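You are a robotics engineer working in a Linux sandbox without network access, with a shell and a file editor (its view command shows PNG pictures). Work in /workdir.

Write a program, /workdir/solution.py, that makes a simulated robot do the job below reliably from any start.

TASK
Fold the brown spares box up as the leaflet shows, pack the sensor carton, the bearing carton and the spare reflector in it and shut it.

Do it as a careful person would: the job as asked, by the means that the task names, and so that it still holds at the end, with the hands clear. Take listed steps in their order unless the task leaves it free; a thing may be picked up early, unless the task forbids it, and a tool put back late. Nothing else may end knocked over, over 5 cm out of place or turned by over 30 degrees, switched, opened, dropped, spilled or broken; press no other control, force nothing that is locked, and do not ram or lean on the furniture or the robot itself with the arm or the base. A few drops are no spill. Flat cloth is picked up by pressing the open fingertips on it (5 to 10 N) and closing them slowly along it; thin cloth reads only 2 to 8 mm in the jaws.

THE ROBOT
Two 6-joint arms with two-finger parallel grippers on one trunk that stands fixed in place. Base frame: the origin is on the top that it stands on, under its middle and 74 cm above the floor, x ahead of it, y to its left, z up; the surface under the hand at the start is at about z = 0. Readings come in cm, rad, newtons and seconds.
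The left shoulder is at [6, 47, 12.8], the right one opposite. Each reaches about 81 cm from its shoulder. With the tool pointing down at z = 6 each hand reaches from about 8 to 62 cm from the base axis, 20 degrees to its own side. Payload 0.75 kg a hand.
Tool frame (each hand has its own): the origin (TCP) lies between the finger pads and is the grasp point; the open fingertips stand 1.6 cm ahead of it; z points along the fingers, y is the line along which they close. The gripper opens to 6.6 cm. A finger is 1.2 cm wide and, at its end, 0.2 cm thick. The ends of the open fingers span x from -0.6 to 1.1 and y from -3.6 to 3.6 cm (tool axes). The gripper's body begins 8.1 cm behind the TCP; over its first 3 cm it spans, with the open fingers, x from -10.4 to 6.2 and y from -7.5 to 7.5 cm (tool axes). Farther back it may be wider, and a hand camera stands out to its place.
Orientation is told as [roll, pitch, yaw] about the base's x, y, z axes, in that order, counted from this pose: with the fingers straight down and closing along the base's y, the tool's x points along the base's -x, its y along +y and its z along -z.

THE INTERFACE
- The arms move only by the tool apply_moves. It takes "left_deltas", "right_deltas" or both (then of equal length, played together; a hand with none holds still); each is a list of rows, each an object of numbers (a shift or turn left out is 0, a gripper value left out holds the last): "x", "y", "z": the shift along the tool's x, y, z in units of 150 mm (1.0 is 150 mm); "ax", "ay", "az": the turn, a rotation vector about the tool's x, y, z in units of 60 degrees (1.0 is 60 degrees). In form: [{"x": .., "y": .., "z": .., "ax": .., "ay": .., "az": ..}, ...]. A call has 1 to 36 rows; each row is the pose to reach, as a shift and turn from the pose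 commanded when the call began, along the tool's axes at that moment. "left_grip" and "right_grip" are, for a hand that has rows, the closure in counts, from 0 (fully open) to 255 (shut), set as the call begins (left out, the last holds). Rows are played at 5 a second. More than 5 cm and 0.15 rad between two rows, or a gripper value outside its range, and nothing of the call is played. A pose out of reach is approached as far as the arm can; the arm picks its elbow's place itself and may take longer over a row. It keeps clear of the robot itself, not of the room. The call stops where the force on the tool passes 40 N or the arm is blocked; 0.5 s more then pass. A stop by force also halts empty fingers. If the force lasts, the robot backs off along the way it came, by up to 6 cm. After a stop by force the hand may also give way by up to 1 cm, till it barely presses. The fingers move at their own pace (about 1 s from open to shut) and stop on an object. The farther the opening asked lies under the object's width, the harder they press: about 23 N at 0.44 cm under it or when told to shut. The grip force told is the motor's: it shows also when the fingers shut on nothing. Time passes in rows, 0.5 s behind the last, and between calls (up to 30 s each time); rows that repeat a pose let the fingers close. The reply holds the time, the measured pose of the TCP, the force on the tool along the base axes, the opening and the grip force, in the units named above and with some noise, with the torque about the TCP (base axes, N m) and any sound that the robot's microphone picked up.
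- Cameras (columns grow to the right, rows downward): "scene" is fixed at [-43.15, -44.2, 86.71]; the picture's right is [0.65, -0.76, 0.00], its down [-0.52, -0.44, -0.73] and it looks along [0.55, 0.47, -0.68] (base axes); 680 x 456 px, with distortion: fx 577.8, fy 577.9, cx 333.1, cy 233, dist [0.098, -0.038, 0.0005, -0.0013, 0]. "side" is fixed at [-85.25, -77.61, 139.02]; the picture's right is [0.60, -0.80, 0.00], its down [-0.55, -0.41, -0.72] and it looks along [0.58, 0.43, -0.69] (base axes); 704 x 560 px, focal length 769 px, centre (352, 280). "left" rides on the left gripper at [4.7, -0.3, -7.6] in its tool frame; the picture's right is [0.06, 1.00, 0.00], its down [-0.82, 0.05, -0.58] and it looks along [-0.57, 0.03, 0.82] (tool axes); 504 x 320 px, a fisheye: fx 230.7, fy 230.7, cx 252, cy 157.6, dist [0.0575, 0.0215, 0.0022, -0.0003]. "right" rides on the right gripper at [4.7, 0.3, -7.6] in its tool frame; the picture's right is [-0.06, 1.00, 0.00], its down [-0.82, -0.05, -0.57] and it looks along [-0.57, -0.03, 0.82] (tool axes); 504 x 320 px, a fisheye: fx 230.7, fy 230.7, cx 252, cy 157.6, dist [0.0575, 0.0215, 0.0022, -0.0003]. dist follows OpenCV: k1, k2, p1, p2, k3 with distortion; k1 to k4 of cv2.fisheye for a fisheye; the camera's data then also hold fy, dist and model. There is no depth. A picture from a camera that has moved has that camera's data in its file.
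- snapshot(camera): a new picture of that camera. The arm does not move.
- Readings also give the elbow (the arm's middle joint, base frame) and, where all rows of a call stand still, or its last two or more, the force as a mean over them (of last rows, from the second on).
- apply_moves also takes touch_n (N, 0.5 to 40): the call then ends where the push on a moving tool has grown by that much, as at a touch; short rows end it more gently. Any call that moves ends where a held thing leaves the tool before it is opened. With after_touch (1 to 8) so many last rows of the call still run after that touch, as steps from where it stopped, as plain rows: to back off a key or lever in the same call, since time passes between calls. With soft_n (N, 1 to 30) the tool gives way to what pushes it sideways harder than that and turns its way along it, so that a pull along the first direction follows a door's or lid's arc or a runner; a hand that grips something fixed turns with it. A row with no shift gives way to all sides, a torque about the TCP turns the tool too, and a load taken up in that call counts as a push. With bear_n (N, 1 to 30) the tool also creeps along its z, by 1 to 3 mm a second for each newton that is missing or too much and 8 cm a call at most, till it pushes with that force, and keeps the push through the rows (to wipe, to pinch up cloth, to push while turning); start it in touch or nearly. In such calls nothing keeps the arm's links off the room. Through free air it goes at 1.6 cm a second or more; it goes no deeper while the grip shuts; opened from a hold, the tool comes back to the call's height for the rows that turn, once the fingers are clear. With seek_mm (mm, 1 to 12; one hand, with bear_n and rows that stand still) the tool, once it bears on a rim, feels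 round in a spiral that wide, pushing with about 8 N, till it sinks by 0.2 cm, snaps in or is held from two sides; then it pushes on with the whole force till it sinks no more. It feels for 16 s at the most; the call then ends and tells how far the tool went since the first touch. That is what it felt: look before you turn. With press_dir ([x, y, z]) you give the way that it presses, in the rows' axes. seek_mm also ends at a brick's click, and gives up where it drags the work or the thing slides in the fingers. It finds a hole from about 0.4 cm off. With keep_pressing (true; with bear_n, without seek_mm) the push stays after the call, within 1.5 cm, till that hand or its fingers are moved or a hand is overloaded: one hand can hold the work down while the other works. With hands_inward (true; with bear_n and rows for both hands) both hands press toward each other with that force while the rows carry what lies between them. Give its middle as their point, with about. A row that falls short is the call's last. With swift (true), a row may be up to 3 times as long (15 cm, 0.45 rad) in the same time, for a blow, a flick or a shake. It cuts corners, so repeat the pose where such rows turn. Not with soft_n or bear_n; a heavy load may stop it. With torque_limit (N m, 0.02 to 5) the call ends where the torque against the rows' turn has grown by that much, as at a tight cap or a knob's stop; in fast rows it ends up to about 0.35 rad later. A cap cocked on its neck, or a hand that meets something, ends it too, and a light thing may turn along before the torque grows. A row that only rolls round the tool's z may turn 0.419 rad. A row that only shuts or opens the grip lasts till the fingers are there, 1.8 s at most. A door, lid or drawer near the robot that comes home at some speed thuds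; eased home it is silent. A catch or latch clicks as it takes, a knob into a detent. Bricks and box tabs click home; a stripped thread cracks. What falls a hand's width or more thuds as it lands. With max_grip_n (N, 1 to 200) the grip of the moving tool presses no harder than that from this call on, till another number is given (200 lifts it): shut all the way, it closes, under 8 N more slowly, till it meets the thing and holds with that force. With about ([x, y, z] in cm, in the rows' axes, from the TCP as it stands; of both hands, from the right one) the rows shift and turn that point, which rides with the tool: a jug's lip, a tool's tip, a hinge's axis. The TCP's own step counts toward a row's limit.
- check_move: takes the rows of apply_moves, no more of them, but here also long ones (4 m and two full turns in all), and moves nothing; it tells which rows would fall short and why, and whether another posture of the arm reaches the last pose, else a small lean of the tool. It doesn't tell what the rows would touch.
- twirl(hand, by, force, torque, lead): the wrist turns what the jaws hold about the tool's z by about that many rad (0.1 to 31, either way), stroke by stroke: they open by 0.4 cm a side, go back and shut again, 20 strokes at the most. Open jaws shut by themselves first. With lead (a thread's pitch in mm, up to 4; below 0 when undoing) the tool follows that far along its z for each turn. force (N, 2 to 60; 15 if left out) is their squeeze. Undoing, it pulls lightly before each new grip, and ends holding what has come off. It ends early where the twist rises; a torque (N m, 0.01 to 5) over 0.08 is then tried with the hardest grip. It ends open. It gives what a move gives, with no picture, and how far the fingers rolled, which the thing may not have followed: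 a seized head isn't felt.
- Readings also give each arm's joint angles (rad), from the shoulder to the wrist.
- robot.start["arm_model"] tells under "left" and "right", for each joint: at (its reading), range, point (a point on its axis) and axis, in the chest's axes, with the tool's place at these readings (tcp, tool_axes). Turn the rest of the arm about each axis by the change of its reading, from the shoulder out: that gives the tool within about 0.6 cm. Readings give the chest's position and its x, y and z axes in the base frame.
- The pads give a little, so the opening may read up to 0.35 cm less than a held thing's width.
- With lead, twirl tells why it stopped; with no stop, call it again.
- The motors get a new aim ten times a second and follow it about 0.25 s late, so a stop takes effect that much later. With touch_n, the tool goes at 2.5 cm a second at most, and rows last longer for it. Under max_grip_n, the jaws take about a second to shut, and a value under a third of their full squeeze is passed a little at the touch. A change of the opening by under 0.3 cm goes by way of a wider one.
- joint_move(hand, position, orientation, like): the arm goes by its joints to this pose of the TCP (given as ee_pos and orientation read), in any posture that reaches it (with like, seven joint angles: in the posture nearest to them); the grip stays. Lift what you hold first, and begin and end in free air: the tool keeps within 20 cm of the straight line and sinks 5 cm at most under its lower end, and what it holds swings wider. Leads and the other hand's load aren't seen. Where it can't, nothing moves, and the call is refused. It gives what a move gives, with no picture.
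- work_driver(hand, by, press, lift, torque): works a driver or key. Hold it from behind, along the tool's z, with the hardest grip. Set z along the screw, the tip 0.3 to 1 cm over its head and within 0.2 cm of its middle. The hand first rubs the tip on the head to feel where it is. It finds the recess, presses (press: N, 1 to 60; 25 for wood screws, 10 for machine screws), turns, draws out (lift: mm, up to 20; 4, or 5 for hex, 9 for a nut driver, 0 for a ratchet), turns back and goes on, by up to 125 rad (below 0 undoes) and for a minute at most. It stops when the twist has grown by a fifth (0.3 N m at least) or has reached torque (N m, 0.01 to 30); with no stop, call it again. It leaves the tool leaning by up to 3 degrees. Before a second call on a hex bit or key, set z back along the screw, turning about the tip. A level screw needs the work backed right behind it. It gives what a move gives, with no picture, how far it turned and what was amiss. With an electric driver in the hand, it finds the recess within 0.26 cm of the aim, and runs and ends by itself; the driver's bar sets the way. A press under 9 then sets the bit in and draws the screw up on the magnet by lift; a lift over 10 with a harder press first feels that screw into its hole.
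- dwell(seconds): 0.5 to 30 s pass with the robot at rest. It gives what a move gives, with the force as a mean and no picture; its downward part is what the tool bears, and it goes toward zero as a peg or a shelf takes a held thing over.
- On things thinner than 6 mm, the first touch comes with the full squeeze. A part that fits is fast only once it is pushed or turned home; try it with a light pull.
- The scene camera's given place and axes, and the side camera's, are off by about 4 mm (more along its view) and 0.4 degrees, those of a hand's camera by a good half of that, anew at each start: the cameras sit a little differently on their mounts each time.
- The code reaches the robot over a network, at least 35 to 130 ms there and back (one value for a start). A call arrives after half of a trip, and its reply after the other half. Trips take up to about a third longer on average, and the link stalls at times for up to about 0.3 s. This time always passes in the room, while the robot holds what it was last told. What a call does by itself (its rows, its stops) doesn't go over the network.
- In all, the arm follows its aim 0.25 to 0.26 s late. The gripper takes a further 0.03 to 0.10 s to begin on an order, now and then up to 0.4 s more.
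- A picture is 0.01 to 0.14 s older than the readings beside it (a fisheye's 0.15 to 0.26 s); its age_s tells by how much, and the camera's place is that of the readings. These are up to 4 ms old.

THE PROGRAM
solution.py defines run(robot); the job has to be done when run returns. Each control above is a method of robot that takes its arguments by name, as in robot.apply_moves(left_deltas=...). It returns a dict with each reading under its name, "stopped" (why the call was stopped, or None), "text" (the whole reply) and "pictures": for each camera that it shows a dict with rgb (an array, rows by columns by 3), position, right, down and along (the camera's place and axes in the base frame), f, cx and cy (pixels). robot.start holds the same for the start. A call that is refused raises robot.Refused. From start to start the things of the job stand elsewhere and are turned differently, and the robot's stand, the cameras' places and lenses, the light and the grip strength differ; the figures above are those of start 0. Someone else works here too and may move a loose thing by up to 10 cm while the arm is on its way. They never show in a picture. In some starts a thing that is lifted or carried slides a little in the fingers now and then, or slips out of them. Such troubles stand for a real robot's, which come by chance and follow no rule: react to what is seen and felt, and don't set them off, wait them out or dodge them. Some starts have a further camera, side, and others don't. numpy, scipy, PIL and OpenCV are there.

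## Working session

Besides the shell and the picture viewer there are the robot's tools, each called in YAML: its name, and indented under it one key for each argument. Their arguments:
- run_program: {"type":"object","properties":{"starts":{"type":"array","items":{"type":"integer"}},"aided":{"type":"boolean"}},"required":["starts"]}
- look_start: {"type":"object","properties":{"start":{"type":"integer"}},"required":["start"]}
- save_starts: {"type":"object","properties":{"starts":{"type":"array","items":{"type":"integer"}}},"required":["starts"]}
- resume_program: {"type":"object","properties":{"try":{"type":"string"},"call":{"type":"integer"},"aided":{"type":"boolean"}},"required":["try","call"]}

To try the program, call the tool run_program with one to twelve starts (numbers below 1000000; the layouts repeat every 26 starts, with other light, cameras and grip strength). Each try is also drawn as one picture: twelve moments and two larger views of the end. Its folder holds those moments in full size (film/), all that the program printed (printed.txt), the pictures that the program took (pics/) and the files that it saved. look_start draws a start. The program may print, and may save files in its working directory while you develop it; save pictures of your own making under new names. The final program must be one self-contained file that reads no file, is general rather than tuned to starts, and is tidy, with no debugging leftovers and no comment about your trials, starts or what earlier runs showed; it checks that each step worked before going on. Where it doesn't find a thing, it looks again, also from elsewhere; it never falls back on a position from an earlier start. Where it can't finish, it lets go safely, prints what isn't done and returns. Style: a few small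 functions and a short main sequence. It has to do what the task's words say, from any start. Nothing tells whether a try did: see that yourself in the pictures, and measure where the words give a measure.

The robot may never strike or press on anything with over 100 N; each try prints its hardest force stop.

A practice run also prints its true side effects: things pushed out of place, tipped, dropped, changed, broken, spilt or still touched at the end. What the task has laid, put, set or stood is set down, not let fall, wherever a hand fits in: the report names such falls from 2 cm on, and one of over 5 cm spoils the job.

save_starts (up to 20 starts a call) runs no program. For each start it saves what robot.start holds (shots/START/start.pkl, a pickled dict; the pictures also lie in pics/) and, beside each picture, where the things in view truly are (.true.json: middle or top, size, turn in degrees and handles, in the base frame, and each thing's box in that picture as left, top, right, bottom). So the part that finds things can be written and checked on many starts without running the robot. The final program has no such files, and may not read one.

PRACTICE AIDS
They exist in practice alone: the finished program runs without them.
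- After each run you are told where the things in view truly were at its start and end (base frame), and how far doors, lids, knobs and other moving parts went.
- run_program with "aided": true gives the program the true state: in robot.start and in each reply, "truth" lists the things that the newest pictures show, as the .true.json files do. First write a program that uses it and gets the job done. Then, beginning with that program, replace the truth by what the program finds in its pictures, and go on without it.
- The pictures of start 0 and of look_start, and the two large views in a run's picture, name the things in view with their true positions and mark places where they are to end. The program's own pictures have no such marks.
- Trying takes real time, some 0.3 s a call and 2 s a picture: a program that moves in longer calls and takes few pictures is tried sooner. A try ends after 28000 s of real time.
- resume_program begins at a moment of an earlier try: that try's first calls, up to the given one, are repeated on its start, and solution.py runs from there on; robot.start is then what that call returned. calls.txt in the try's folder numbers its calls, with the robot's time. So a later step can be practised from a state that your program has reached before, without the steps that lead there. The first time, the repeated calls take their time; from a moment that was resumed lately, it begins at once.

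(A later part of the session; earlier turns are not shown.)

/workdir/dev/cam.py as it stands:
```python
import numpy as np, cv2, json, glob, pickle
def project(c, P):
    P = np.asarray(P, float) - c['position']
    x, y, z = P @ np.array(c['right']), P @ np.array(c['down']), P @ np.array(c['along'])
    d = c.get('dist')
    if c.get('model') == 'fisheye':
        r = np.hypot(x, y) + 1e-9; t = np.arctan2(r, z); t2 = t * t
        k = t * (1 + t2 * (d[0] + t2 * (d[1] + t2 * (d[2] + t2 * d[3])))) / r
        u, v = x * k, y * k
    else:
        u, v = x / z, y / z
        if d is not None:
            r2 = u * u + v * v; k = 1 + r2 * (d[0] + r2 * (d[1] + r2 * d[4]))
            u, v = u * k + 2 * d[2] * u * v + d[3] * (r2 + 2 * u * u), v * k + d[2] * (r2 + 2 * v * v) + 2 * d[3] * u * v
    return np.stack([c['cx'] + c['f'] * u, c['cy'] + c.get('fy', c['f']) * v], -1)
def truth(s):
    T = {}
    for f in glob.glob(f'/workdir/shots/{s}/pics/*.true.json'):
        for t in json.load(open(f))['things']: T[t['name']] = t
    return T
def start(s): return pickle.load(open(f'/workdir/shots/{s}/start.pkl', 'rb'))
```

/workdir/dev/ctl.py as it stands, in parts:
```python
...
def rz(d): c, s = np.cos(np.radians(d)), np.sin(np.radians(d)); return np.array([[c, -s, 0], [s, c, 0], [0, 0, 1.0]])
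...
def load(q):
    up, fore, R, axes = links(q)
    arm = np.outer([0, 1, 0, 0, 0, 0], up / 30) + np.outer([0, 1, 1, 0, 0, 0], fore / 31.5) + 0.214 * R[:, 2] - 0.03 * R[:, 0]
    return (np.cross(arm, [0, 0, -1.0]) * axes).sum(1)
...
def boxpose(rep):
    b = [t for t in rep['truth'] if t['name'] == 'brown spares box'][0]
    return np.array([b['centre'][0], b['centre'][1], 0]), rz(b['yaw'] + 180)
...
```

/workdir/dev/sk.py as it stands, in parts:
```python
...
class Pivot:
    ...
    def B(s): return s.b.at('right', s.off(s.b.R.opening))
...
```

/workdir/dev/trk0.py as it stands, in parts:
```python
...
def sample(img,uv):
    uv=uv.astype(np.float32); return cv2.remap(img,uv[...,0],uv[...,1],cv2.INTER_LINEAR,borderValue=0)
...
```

View /workdir/pics/m_hand.png

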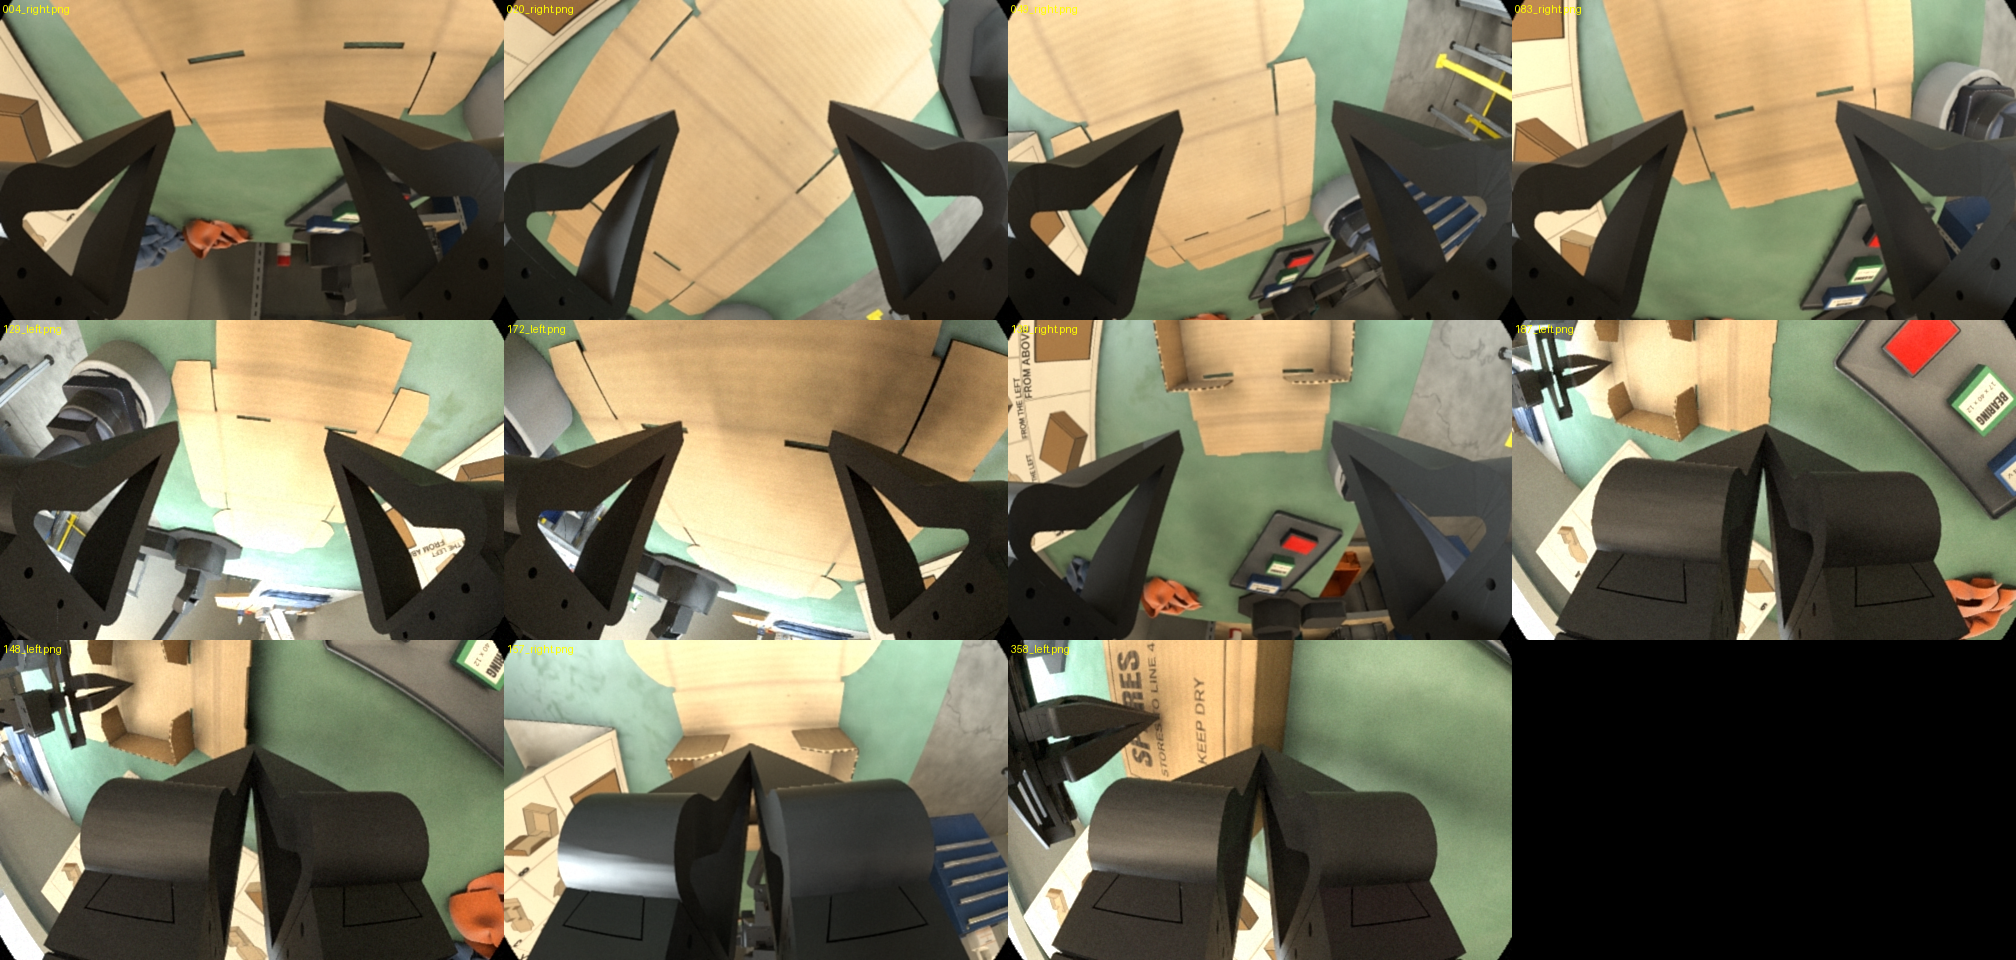

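```bash
cd /workdir
cat > dev/an11.py <<'E'
from trk0 import *
T=truth(0)
for k,t in T.items(): print({a:b for a,b in t.items() if a not in('box',)}) if k in('brown spares box front wall','brown spares box back wall','brown spares box wall top','leaflet','spares tray','sensor carton') else 0
s0=start(0); print(s0.keys()); print({k:(v if k!='rgb' else 0) for k,v in s0['pictures']['right'].items()})
for s in range(26):
    S=start(s); T=truth(s); o,B=boxpose({'truth':list(T.values())}); out=[]
    for n in ('scene','right','left'):
        c=S['pictures'][n]; im=cv2.GaussianBlur(c['rgb'].astype(np.float32),(0,0),1); sm=im.sum(2)+30; f=(im[...,0]-im[...,1])/sm; g=(im[...,1]-im[...,2])/sm
        tb=(f<-.02)&(g>0); o1=f'{n[0]} tab {np.median(f[tb])*100:.0f},{np.median(g[tb])*100:.0f},{np.median(sm[tb]):.0f} {tb.mean()*100:.0f}%'
        if n=='scene':
            P=np.array([[x,y,.3] for x in range(-7,8) for y in range(-25,17)])@B.T+o; uv=project(c,P).astype(int); uv=uv[(uv[:,1]<456)&(uv[:,0]<680)&(uv.min(1)>=0)]
            F,G,Sm=(a[uv[:,1],uv[:,0]] for a in (f,g,sm)); k=Sm>np.percentile(Sm,80)*.85; o1+=f' card {np.median(F[k])*100:.0f},{np.median(G[k])*100:.0f},{np.median(Sm[k]):.0f}'
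        out.append(o1)
    print(s,' | '.join(out),S['left_opening'],S['right_opening'],np.round(S['left_ee_pos']),np.round(S['right_ee_pos']),np.round(S['right_orientation'][2],1),'side' in S['pictures'])
E
cd dev && python3 an11.py; cd ..; ./lg runs/033_start0 1500
```

```text
{'name': 'sensor carton', 'centre': [10.7, 32.7, 1.5], 'size': [7.0, 4.0, 2.2], 'yaw': -14.0, 'tilt': 0, 'foot_top_z': [0.4, 2.6]}
{'name': 'brown spares box back wall', 'centre': [20.4, -20.1, 0.2], 'moves': 'turns', 'axis': [-1.0, -0.09, 0.0], 'pivot': [20.2, -17.7, 0.2], 'now': -0.0, 'shut_open': [90.0, 0.0]}
{'name': 'spares tray', 'centre': [8.3, 25.0, 0.7], 'size': [14.0, 26.0, 1.4], 'yaw': -17.0, 'tilt': 0, 'foot_top_z': [0.0, 1.4]}
{'name': 'leaflet', 'centre': [48.7, -5.2, 13.3], 'size': [42.0, 19.3, 26.5], 'yaw': -106.0, 'tilt': 0, 'foot_top_z': [0.0, 26.5]}
dict_keys(['stopped', 'text', 'time_s', 'left_ee_pos', 'left_orientation', 'left_force', 'left_torque', 'left_opening', 'left_grasp_force', 'left_joint angles', 'left_elbow', 'right_ee_pos', 'right_orientation', 'right_force', 'right_torque', 'right_opening', 'right_grasp_force', 'right_joint angles', 'right_elbow', 'chest position', 'chest axes', 'pictures', 'arm_model'])
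{'position': array([ 34.95, -46.59,  27.83]), 'right': array([ 0.06,  1.  , -0.  ]), 'down': array([ 0.83, -0.05,  0.56]), 'along': array([ 0.56, -0.03, -0.83]), 'f': 230.7, 'cx': 252.0, 'cy': 157.6, 'fy': 230.7, 'dist': array([ 0.06,  0.02,  0.  , -0.  ]), 'model': 'fisheye', 'age_s': 0.245, 'rgb': 0}
0 s tab -7,6,415 21% card 3,8,668 | r tab -6,5,542 54% | l tab -5,9,417 22% 6.61 6.61 [34. 47. 24.] [ 39. -47.  20.] 0.0 True
1 s tab -7,5,451 24% card 4,7,632 | r tab -7,4,487 50% | l tab -6,5,575 21% 6.59 6.59 [32. 48. 23.] [ 39. -47.  20.] -0.0 True
2 s tab -5,5,511 22% card 2,6,718 | r tab -7,6,474 22% | l tab -7,6,535 36% 6.61 6.61 [33. 26. 24.] [34. -9. 20.] 0.0 True
3 s tab -8,7,397 29% card 5,9,510 | r tab -6,8,445 37% | l tab -7,7,412 20% 6.6 6.6 [39. 39. 27.] [29.  1. 20.] 0.0 True
4 s tab -6,7,437 29% card 6,9,636 | r tab -6,7,450 27% | l tab -6,7,467 32% 6.6 6.6 [33. 13. 23.] [ 33. -11.  20.] 0.0 True
5 s tab -5,8,473 20% card 3,8,687 | r tab -5,7,564 46% | l tab -6,7,556 20% 6.6 6.6 [39. 41. 29.] [ 39. -47.  20.] 0.0 True
6 s tab -7,5,325 23% card 6,7,484 | r tab -7,4,343 31% | l tab -7,5,330 40% 6.59 6.59 [29.  1. 20.] [ 33. -32.  29.] 0.0 True
7 s tab -8,6,335 28% card 5,8,508 | r tab -7,6,356 32% | l tab -8,7,360 38% 6.6 6.6 [34.  9. 24.] [ 35. -22.  23.] 0.0 True
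8 s tab -4,7,516 27% card 1,7,720 | r tab -5,6,372 33% | l tab -4,8,466 34% 6.6 6.6 [35. 23. 21.] [34. -9. 20.] 0.0 True
9 s tab -7,5,412 26% card 5,7,596 | r tab -7,7,409 25% | l tab -7,6,417 39% 6.61 6.61 [35.  4. 20.] [ 28. -21.  29.] 0.0 True
10 s tab -8,6,466 33% card 3,7,677 | r tab -6,6,442 30% | l tab -6,6,490 37% 6.6 6.6 [32. 15. 27.] [ 34. -10.  20.] 0.0 True
11 s tab -6,7,389 24% card 6,9,569 | r tab -5,8,397 33% | l tab -5,8,380 32% 6.59 6.59 [31. 16. 26.] [ 33. -11.  20.] 0.0 True
12 s tab -6,7,316 26% card 3,4,580 | r tab -6,6,381 26% | l tab -5,8,375 20% 6.6 6.6 [38. 42. 27.] [29. -1. 20.] 0.0 True
13 s tab -6,6,399 25% card 6,8,602 | r tab -6,6,383 35% | l tab -6,6,414 39% 6.6 6.6 [33. 12. 20.] [ 33. -11.  20.] 0.0 True
14 s tab -8,5,443 26% card 3,6,644 | r tab -9,3,417 47% | l tab -7,6,449 39% 6.6 6.6 [34. 10. 20.] [ 30. -19.  26.] 0.0 True
15 s tab -6,7,441 23% card 5,8,640 | r tab -4,7,450 31% | l tab -5,7,517 19% 6.6 6.6 [43. 41. 24.] [35. -2. 20.] 0.0 True
16 s tab -4,9,282 27% card 10,10,426 | r tab -5,8,305 25% | l tab -5,8,396 24% 6.6 6.6 [34. 38. 24.] [29.  2. 20.] 0.0 True
17 s tab -8,5,329 19% card 5,7,480 | r tab -7,5,437 31% | l tab -6,6,445 36% 6.59 6.59 [37. 20. 20.] [27. -8. 20.] 0.0 True
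18 s tab -7,7,392 28% card 6,8,578 | r tab -8,6,412 29% | l tab -6,8,398 31% 6.61 6.61 [37. 20. 20.] [ 33. -11.  24.] 0.0 True
19 s tab -7,6,376 16% card 5,8,549 | r tab -7,7,385 31% | l tab -6,6,432 34% 6.6 6.6 [33. 11. 25.] [ 32. -14.  23.] 0.0 True
20 s tab -6,8,388 30% card 7,9,564 | r tab -5,8,412 32% | l tab -2,10,405 2% 6.59 6.59 [31. 17. 27.] [ 33. -12.  20.] 0.0 True
21 s tab -5,10,366 19% card 6,7,551 | r tab -5,9,353 32% | l tab -5,10,386 33% 6.61 6.61 [29. 21. 31.] [35. -4. 20.] 0.0 True
22 s tab -8,4,431 26% card 4,6,629 | r tab -8,4,424 30% | l tab -7,5,421 29% 6.6 6.6 [36. 22. 21.] [ 33. -13.  20.] 0.0 True
23 s tab -8,5,393 25% card 3,7,574 | r tab -7,6,432 32% | l tab -7,6,416 37% 6.6 6.6 [32. 14. 26.] [ 33. -13.  26.] 0.0 True
24 s tab -7,5,386 21% card 5,7,569 | r tab -8,3,434 54% | l tab -5,8,503 26% 6.61 6.61 [31. 43. 23.] [ 39. -47.  20.] 0.0 True
25 s tab -7,6,391 26% card 3,6,635 | r tab -5,8,328 21% | l tab -4,9,423 22% 6.6 6.6 [28. 22. 32.] [35. -6. 20.] 0.0 True
101 0.23 r [-5.03  9.49  2.06] e [ 0.12 -0.14 -0.07] F [-1 -3  6] box [21.1, -14.3, 5.7] 15 t43 S+=79 S-=92 FE+=87 FE-=96 BE+=88 BE-=88 FW=43 BW=-2
102 0.2 r [-5.05  9.56  2.01] e [ 0.1  -0.07 -0.12] F [ 1 -2  4] box [21.0, -14.2, 5.8] 15 t44 S+=79 S-=92 FE+=87 FE-=95 BE+=88 BE-=88 FW=44 BW=-2
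105 rest r [-0.01 -0.01 10.13] e [-0.01 -0.01  0.13] F [1 2 0] box [21.5, -16.2, 0.2] 16 t0 S+=79 S-=79 FE+=87 FE-=89 BE+=88 BE-=88 FW=23
111 48 0.0 l [-0.17 13.59  7.15] e [-0.17 -0.32  0.61] F [-1  7  4] box [21.6, -16.2, 0.1] 16 t0 S+=79 S-=79 FE+=87 FE-=88 BE+=88 BE-=88 FW=47 WT=9 IW=8
112 85 0.0 l [-0.17  8.91  8.87] e [-0.17  0.01  0.16] F [0 5 0] box [21.6, -16.2, 0.1] 16 t0 S+=79 S-=79 FE+=87 FE-=88 BE+=88 BE-=88 FW=78 WT=8 IW=7
  !! ['stopped in row 4 (right hand): the force on the tool passed its limit at 40 N (the readings are from after the stop); the commanded pose is now the measured one']
```

```bash
cd /workdir && cat dev/map.py; ls pics; cat > dev/an12.py <<'E'
from trk0 import *
for s in range(26):
    T=truth(s); l=T['leaflet']; t=T['spares tray']; o,B=boxpose({'truth':list(T.values())})
    R=rz(l['yaw'])[:2,:2]; C=np.array(l['centre'][:2])+np.array([[-21,-9.65],[21,-9.65]])@R.T
    R=rz(t['yaw'])[:2,:2]; G=np.array(t['centre'][:2])+np.array([[x,y] for x in np.linspace(-7,7,29) for y in np.linspace(-13,13,53)])@R.T
    k=(G[:,0]>9)&(G[:,0]<29)
    print(s,o[:2].round(),round(np.degrees(np.arctan2(B[1,0],B[0,0]))),'leaf',C.round().tolist(),'x@-18 %.0f x@-30 %.0f'%tuple(np.interp([-18,-30],C[::-1,1],C[::-1,0],left=99)),'tray ymin %.1f'%G[k,1].min(), t['centre'][:2],t['yaw'])
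E
cd dev; python3 an12.py
```

```text
import sys; sys.path.insert(0,'dev')
from cam import *
im=np.full((560,900,3),255,np.uint8); px=lambda p:(int(450-p[1]*8-80),int(460-p[0]*8))
for v in range(-60,61,10):
    cv2.line(im,px((v,-70)),px((v,70)),(220,)*3); cv2.line(im,px((-20,v)),px((70,v)),(220,)*3)
    cv2.putText(im,str(v),px((v,45)),0,.4,(0,0,0)); cv2.putText(im,str(v),px((-11,v)),0,.4,(0,0,0))
def rect(t,sz=None):
    a=np.radians(t['yaw']);R=np.array([[np.cos(a),-np.sin(a)],[np.sin(a),np.cos(a)]]);s=np.array(sz or t['size'][:2])/2
    return [t['centre'][:2]+R@(s*k) for k in((1,1),(1,-1),(-1,-1),(-1,1))]
for s in range(26):
    T=truth(s)
    if 'spares tray' in T: cv2.polylines(im,[np.array([px(p) for p in rect(T['spares tray'])])],True,(200,0,0))
    L=rect(T['leaflet']); cv2.line(im,px(L[1]),px(L[2]),(0,0,220)); q=min(L,key=lambda p:p[0]); cv2.putText(im,str(s),px(q),0,.35,(0,0,120))
    for n in('orange wiper','blue t-shirt'):
        if n in T: cv2.circle(im,px(T[n]['centre']),4,(0,160,0),-1)
cv2.circle(im,px((0,0)),36,(0,0,0),2); cv2.rectangle(im,px((-14,-57)),px((16,-37)),(0,0,0),2)
cv2.imwrite('pics/map.png',im)
blank.png
blank2.png
leaf.png
m.png
m1.png
m_hand.png
m_scene.png
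map.png
z0.png
0 [ 20. -10.] 5 leaf [[45.0, 18.0], [34.0, -23.0]] x@-18 35 x@-30 99 tray ymin 10.5 [8.3, 25.0] -17.0
1 [ 10. -16.] -11 leaf [[37.0, 15.0], [31.0, -27.0]] x@-18 32 x@-30 99 tray ymin 9.6 [5.8, 22.7] -1.0
2 [ 19. -13.] 14 leaf [[35.0, 7.0], [40.0, -34.0]] x@-18 38 x@-30 40 tray ymin 13.6 [16.7, 21.6] 97.0
3 [ 13. -22.] -9 leaf [[37.0, 1.0], [40.0, -41.0]] x@-18 39 x@-30 39 tray ymin 10.2 [14.1, 24.0] 173.0
4 [ 14. -18.] 11 leaf [[39.0, -0.0], [40.0, -42.0]] x@-18 39 x@-30 40 tray ymin 2.5 [34.0, 13.0] 107.0Traceback (most recent call last):
  File "/workdir/dev/an12.py", line 3, in <module>
    T=truth(s); l=T['leaflet']; t=T['spares tray']; o,B=boxpose({'truth':list(T.values())})
                                  ~^^^^^^^^^^^^^^^
KeyError: 'spares tray'
```

```bash
cd /workdir/dev && sed -i "s/t=T\['spares tray'\]/t=T.get('spares tray',T['bearing carton'])/" an12.py && python3 an12.py | tail -21
```

```text
5 [ 21. -12.] 10 leaf [[34.0, 7.0], [42.0, -34.0]] x@-18 39 x@-30 41 tray ymin 10.4 [9.6, 23.6] 178.0
6 [ 11. -23.] 36 leaf [[37.0, -4.0], [44.0, -45.0]] x@-18 39 x@-30 41 tray ymin 2.0 [26.0, 12.3] 106.0
7 [  7. -17.] -13 leaf [[42.0, 8.0], [34.0, -33.0]] x@-18 37 x@-30 35 tray ymin 6.8 [17.8, 14.9] -83.0
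8 [ 11. -18.] -32 leaf [[39.0, -1.0], [35.0, -43.0]] x@-18 38 x@-30 36 tray ymin 8.2 [19.6, 15.7] -87.0
9 [ 17. -22.] 5 leaf [[41.0, -3.0], [38.0, -45.0]] x@-18 40 x@-30 39 tray ymin 5.2 [26.7, 12.4] -94.0
10 [ 13. -19.] 25 leaf [[33.0, 2.0], [45.0, -39.0]] x@-18 39 x@-30 42 tray ymin 7.6 [20.9, 21.1] 176.0
11 [ 14. -15.] -6 leaf [[45.0, -2.0], [33.0, -42.0]] x@-18 40 x@-30 36 tray ymin 4.2 [22.6, 15.2] 110.0
12 [ 13. -14.] 1 leaf [[31.0, 6.0], [38.0, -36.0]] x@-18 35 x@-30 37 tray ymin 13.3 [13.8, 21.1] -81.0
13 [  8. -15.] 2 leaf [[33.0, -9.0], [45.0, -50.0]] x@-18 36 x@-30 39 tray ymin 5.7 [24.5, 16.0] 106.0
14 [ 12. -19.] -14 leaf [[41.0, 2.0], [39.0, -39.0]] x@-18 40 x@-30 40 tray ymin 6.6 [25.7, 13.6] -90.0
15 [ 16. -19.] 3 leaf [[36.0, 1.0], [42.0, -41.0]] x@-18 38 x@-30 40 tray ymin 7.9 [12.0, 21.0] 1.0
16 [16.  2.] -1 leaf [[35.0, 12.0], [43.0, -30.0]] x@-18 41 x@-30 99 tray ymin 22.8 [33.6, 28.8] 75.0
17 [ 10. -20.] -8 leaf [[43.0, 6.0], [33.0, -35.0]] x@-18 37 x@-30 34 tray ymin 7.9 [17.0, 14.9] 90.0
18 [ 18. -16.] -26 leaf [[38.0, -7.0], [37.0, -49.0]] x@-18 38 x@-30 37 tray ymin 8.3 [27.4, 16.6] -84.0
19 [ 18. -20.] -38 leaf [[38.0, 1.0], [39.0, -41.0]] x@-18 38 x@-30 39 tray ymin 2.9 [15.2, 16.5] 5.0
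20 [ 15. -18.] 6 leaf [[41.0, 7.0], [38.0, -35.0]] x@-18 39 x@-30 38 tray ymin 5.8 [14.7, 14.7] -99.0
21 [ 16. -14.] 2 leaf [[42.0, 9.0], [39.0, -33.0]] x@-18 40 x@-30 39 tray ymin 13.0 [17.8, 22.4] 78.0
22 [ 17. -17.] -29 leaf [[39.0, 13.0], [37.0, -29.0]] x@-18 38 x@-30 99 tray ymin 5.3 [20.7, 18.3] 180.0
23 [ 18. -20.] -35 leaf [[39.0, -4.0], [40.0, -46.0]] x@-18 40 x@-30 40 tray ymin 10.3 [12.8, 23.4] 179.0
24 [ 16. -12.] -2 leaf [[42.0, 10.0], [39.0, -32.0]] x@-18 40 x@-30 39 tray ymin 17.6 [13.2, 25.7] 85.0
25 [ 23. -14.] -1 leaf [[42.0, -0.0], [35.0, -42.0]] x@-18 39 x@-30 37 tray ymin 9.1 [15.9, 16.3] -88.0
```

```bash
cd /workdir/dev && cat > an13.py <<'E'
from trk0 import *
ims=[];A=[]
for s in range(26):
    S=start(s)
    for h in ('right','left'):
        c=S['pictures'][h]; p=np.array(S[h+'_ee_pos']); R=Rot.from_euler('xyz',S[h+'_orientation']).as_matrix()@np.diag([-1,1,-1.])
        if s<2: print(np.round(R.T@(c['position']-p),4).tolist(),np.round(R.T@np.c_[c['right'],c['down'],c['along']],4).tolist(),c['f'],c['cx'],c['cy'],S[h+'_ee_pos'],c['position'].tolist())
        g=cv2.GaussianBlur(c['rgb'].astype(np.float32).max(2),(0,0),.7); o=[]
        for k in (-1,1):
            uv=project(c,p+R@[.9,3.3*k,1.6]); w=cv2.getRectSubPix(g,(31,31),tuple(map(float,uv))); w=cv2.resize(w,None,fx=4,fy=4)
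            lo,hi=np.percentile(w,[3,70]); m=w<(lo+hi)/2; v,u=np.nonzero(m); o+=[-k*((-k*u).max())/4-15.4,v.min()/4-15.4]
            if s<10: ims.append(cv2.resize(cv2.getRectSubPix(c['rgb'],(31,31),tuple(map(float,uv))),None,fx=4,fy=4))
        A.append(o)
A=np.array(A); print(A[:16]); 
for i in (0,1):
    B=A[i::2]; B=B[np.abs(B).max(1)<14]; print(len(B),B.mean(0),B.std(0),(B[:,0]-B[:,2]).std(),(B[:,1]-B[:,3]).std())
cv2.imwrite('../pics/m.png',np.vstack([np.hstack(ims[i:i+10]) for i in range(0,40,10)])[...,::-1])
E
python3 an13.py; python3 an7.py
```

```text
[4.6738, 0.285, -7.5231] [[-0.0598, -0.8178, -0.5725], [0.9982, -0.0501, -0.0328], [-0.0019, -0.5733, 0.8193]] 230.7 252.0 157.6 [39.48, -46.89, 20.22] [34.95, -46.59, 27.83]
[4.7407, -0.34, -7.6505] [[0.0597, -0.8176, -0.5727], [0.9982, 0.0483, 0.035], [-0.001, -0.5738, 0.819]] 230.7 252.0 157.6 [33.76, 46.98, 24.28] [29.15, 46.64, 32.01]
[4.7241, 0.2963, -7.4916] [[-0.0606, -0.8173, -0.573], [0.9982, -0.0495, -0.0348], [0.0001, -0.574, 0.8189]] 230.7 252.0 157.6 [39.48, -46.93, 20.23] [34.9, -46.62, 27.81]
[4.6911, -0.3377, -7.671] [[0.0607, -0.8171, -0.5733], [0.9982, 0.0501, 0.0342], [0.0007, -0.5743, 0.8186]] 230.7 252.0 157.6 [32.25, 47.72, 22.73] [27.69, 47.39, 30.48]
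[[ -0.9   -3.15  -3.15  -4.15]
 [  0.1   -3.9   -4.9   -3.15]
 [  4.6    0.35   0.1    0.1 ]
 [ -1.65   1.35  -1.65   0.85]
 [ 15.35 -15.4    2.35   0.85]
 [  7.1    6.1    1.85 -15.4 ]
 [  0.85  -2.4   -5.9   -2.4 ]
 [  4.1    6.85  -5.65   6.35]
 [ 15.35  -8.9  -15.4  -15.4 ]
 [ -2.4    3.35  -5.9  -15.4 ]
 [ -1.15  -1.65   0.6   -2.9 ]
 [  2.1    3.35 -15.4    2.35]
 [  5.35  -0.65  -5.4   -0.4 ]
 [ -0.4    3.85 -15.4  -15.4 ]
 [ 15.35 -15.4   -2.9   -2.65]
 [ 15.35  -5.15  -0.15   4.6 ]]
15 [ 4.23 -2.45 -2.15 -1.47] [4.18 4.   4.09 2.28] 5.998518335574396 3.123121657715064
8 [ 0.04  0.41 -3.4   0.22] [2.76 2.86 1.65 2.68] 3.0967472854593736 1.3621559198564606
[[ -9.923  -3.207  -3.241   9.708  11.339 -36.599  -0.323   0.061   0.179   0.807   0.951  -0.534]
 [ 19.175 -13.509  -1.753 -74.231 -14.836   6.895  -0.13   -0.07   -0.004   1.523  -2.667   0.176]
 [-15.281   8.866 -28.132   0.299  37.036 -23.723  -0.113  -0.273   0.051  -1.726  -0.837  -0.442]
 [-25.793   8.305  -4.166  43.705 -48.669 -19.662  -0.229   0.005  -0.18   -0.213  -1.274  -0.404]]
[[ 2.399  6.111  4.322  6.114  2.757  1.392]
 [-0.    10.    10.     7.181  0.202 20.013]
 [-0.    -3.414  3.358  0.786 -2.88   0.072]]
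[0.165 0.134 0.182 0.159 0.189 0.132]
37
```

View /workdir/pics/m.png

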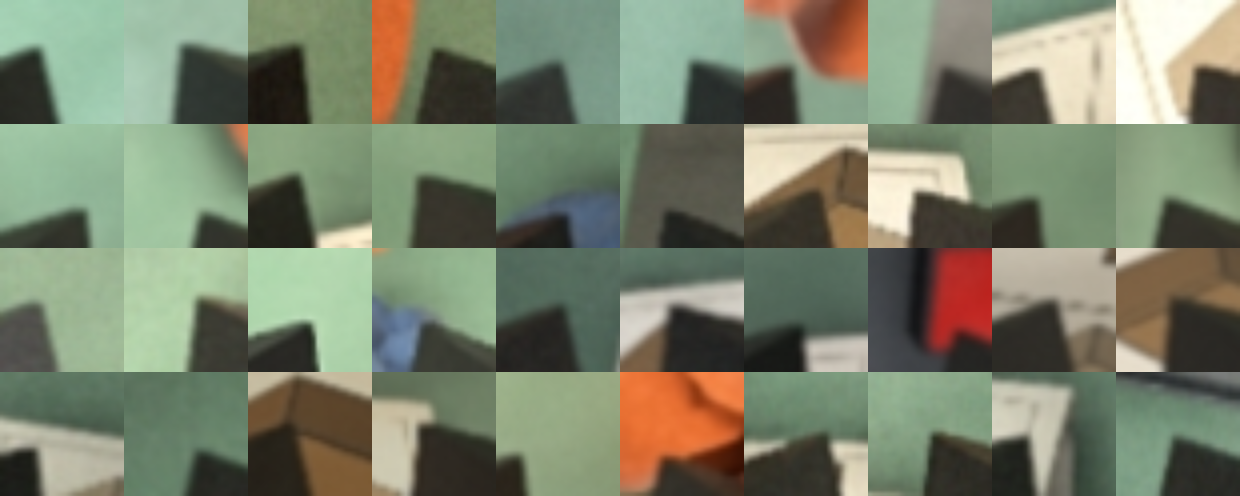

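```bash
cd /workdir/dev && cat > an14.py <<'E'
from trk0 import *
D,Pc,T=pickle.load(open(f'/workdir/runs/005_start0/cal.pkl','rb'))
for h in('right','left'):
    M=np.array([R.T@(c['position']-p) for hh,(p,R),q,c,qc in Pc if hh==h]); print(h,M.mean(0),M.std(0))
def patch(c,p,R,k):
    x,y=np.mgrid[-.6:2.6:.02,1.8:5:.02]; uv=project(c,p+np.stack([x,k*y,1.6+0*x],-1)@R.T)
    return sample(c['rgb'].astype(np.float32).mean(2),uv)
x,y=np.mgrid[-.7:.71:.02,-.7:.71:.02]
tm=(~((y>0)&(x<-.22*y))).astype(np.float32)
for it in range(2):
  A={};acc=[]
  for s in range(26):
    S=start(s)
    for h in ('right','left'):
        c=S['pictures'][h]; R=Rot.from_euler('xyz',S[h+'_orientation']).as_matrix()@np.diag([-1,1,-1.]); p=np.array(S[h+'_ee_pos']); o=[]
        for k in (-1,1):
            w=patch(c,p,R,k); m=cv2.matchTemplate(w,tm,cv2.TM_CCOEFF_NORMED); i,j=np.unravel_index(m.argmax(),m.shape); o+=[.1+i*.02,2.5+j*.02,m.max()]
            if m.max()>.9: q=w[i:i+71,j:j+71]; acc.append((q-q.min())/np.ptp(q))
        if min(o[2],o[5])>.85: A.setdefault(h,[]).append(o)
        if s in(0,24): print(s,h,np.round(o,2))
  for h in A: B=np.array(A[h]); print(h,len(B),B.mean(0),B.std(0),(B[:,0]-B[:,3]).std())
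  break
cv2.imwrite('../pics/m.png',cv2.resize(np.hstack([np.mean(acc,0),tm])*255,None,fx=4,fy=4))
E
python3 an14.py
```

```text
right [ 4.69  0.26 -7.52] [0.03 0.02 0.02]
left [ 4.66 -0.34 -7.64] [0.03 0.04 0.02]
0 right [1.12 3.52 0.97 1.12 3.24 0.97]
0 left [1.1  3.38 0.97 1.08 3.26 0.97]
24 right [1.16 3.02 0.98 1.14 3.46 0.98]
24 left [0.92 3.42 0.97 0.88 3.3  0.98]
right 9 [1.15 3.24 0.94 0.98 3.3  0.96] [0.28 0.24 0.04 0.12 0.17 0.02] 0.3480882533191338
left 16 [0.82 3.33 0.95 0.81 3.36 0.91] [0.2  0.14 0.04 0.2  0.11 0.04] 0.033888604279314914[ WARN:0@0.797] global loadsave.cpp:1063 imwrite_ Unsupported depth image for selected encoder is fallbacked to CV_8U.
```

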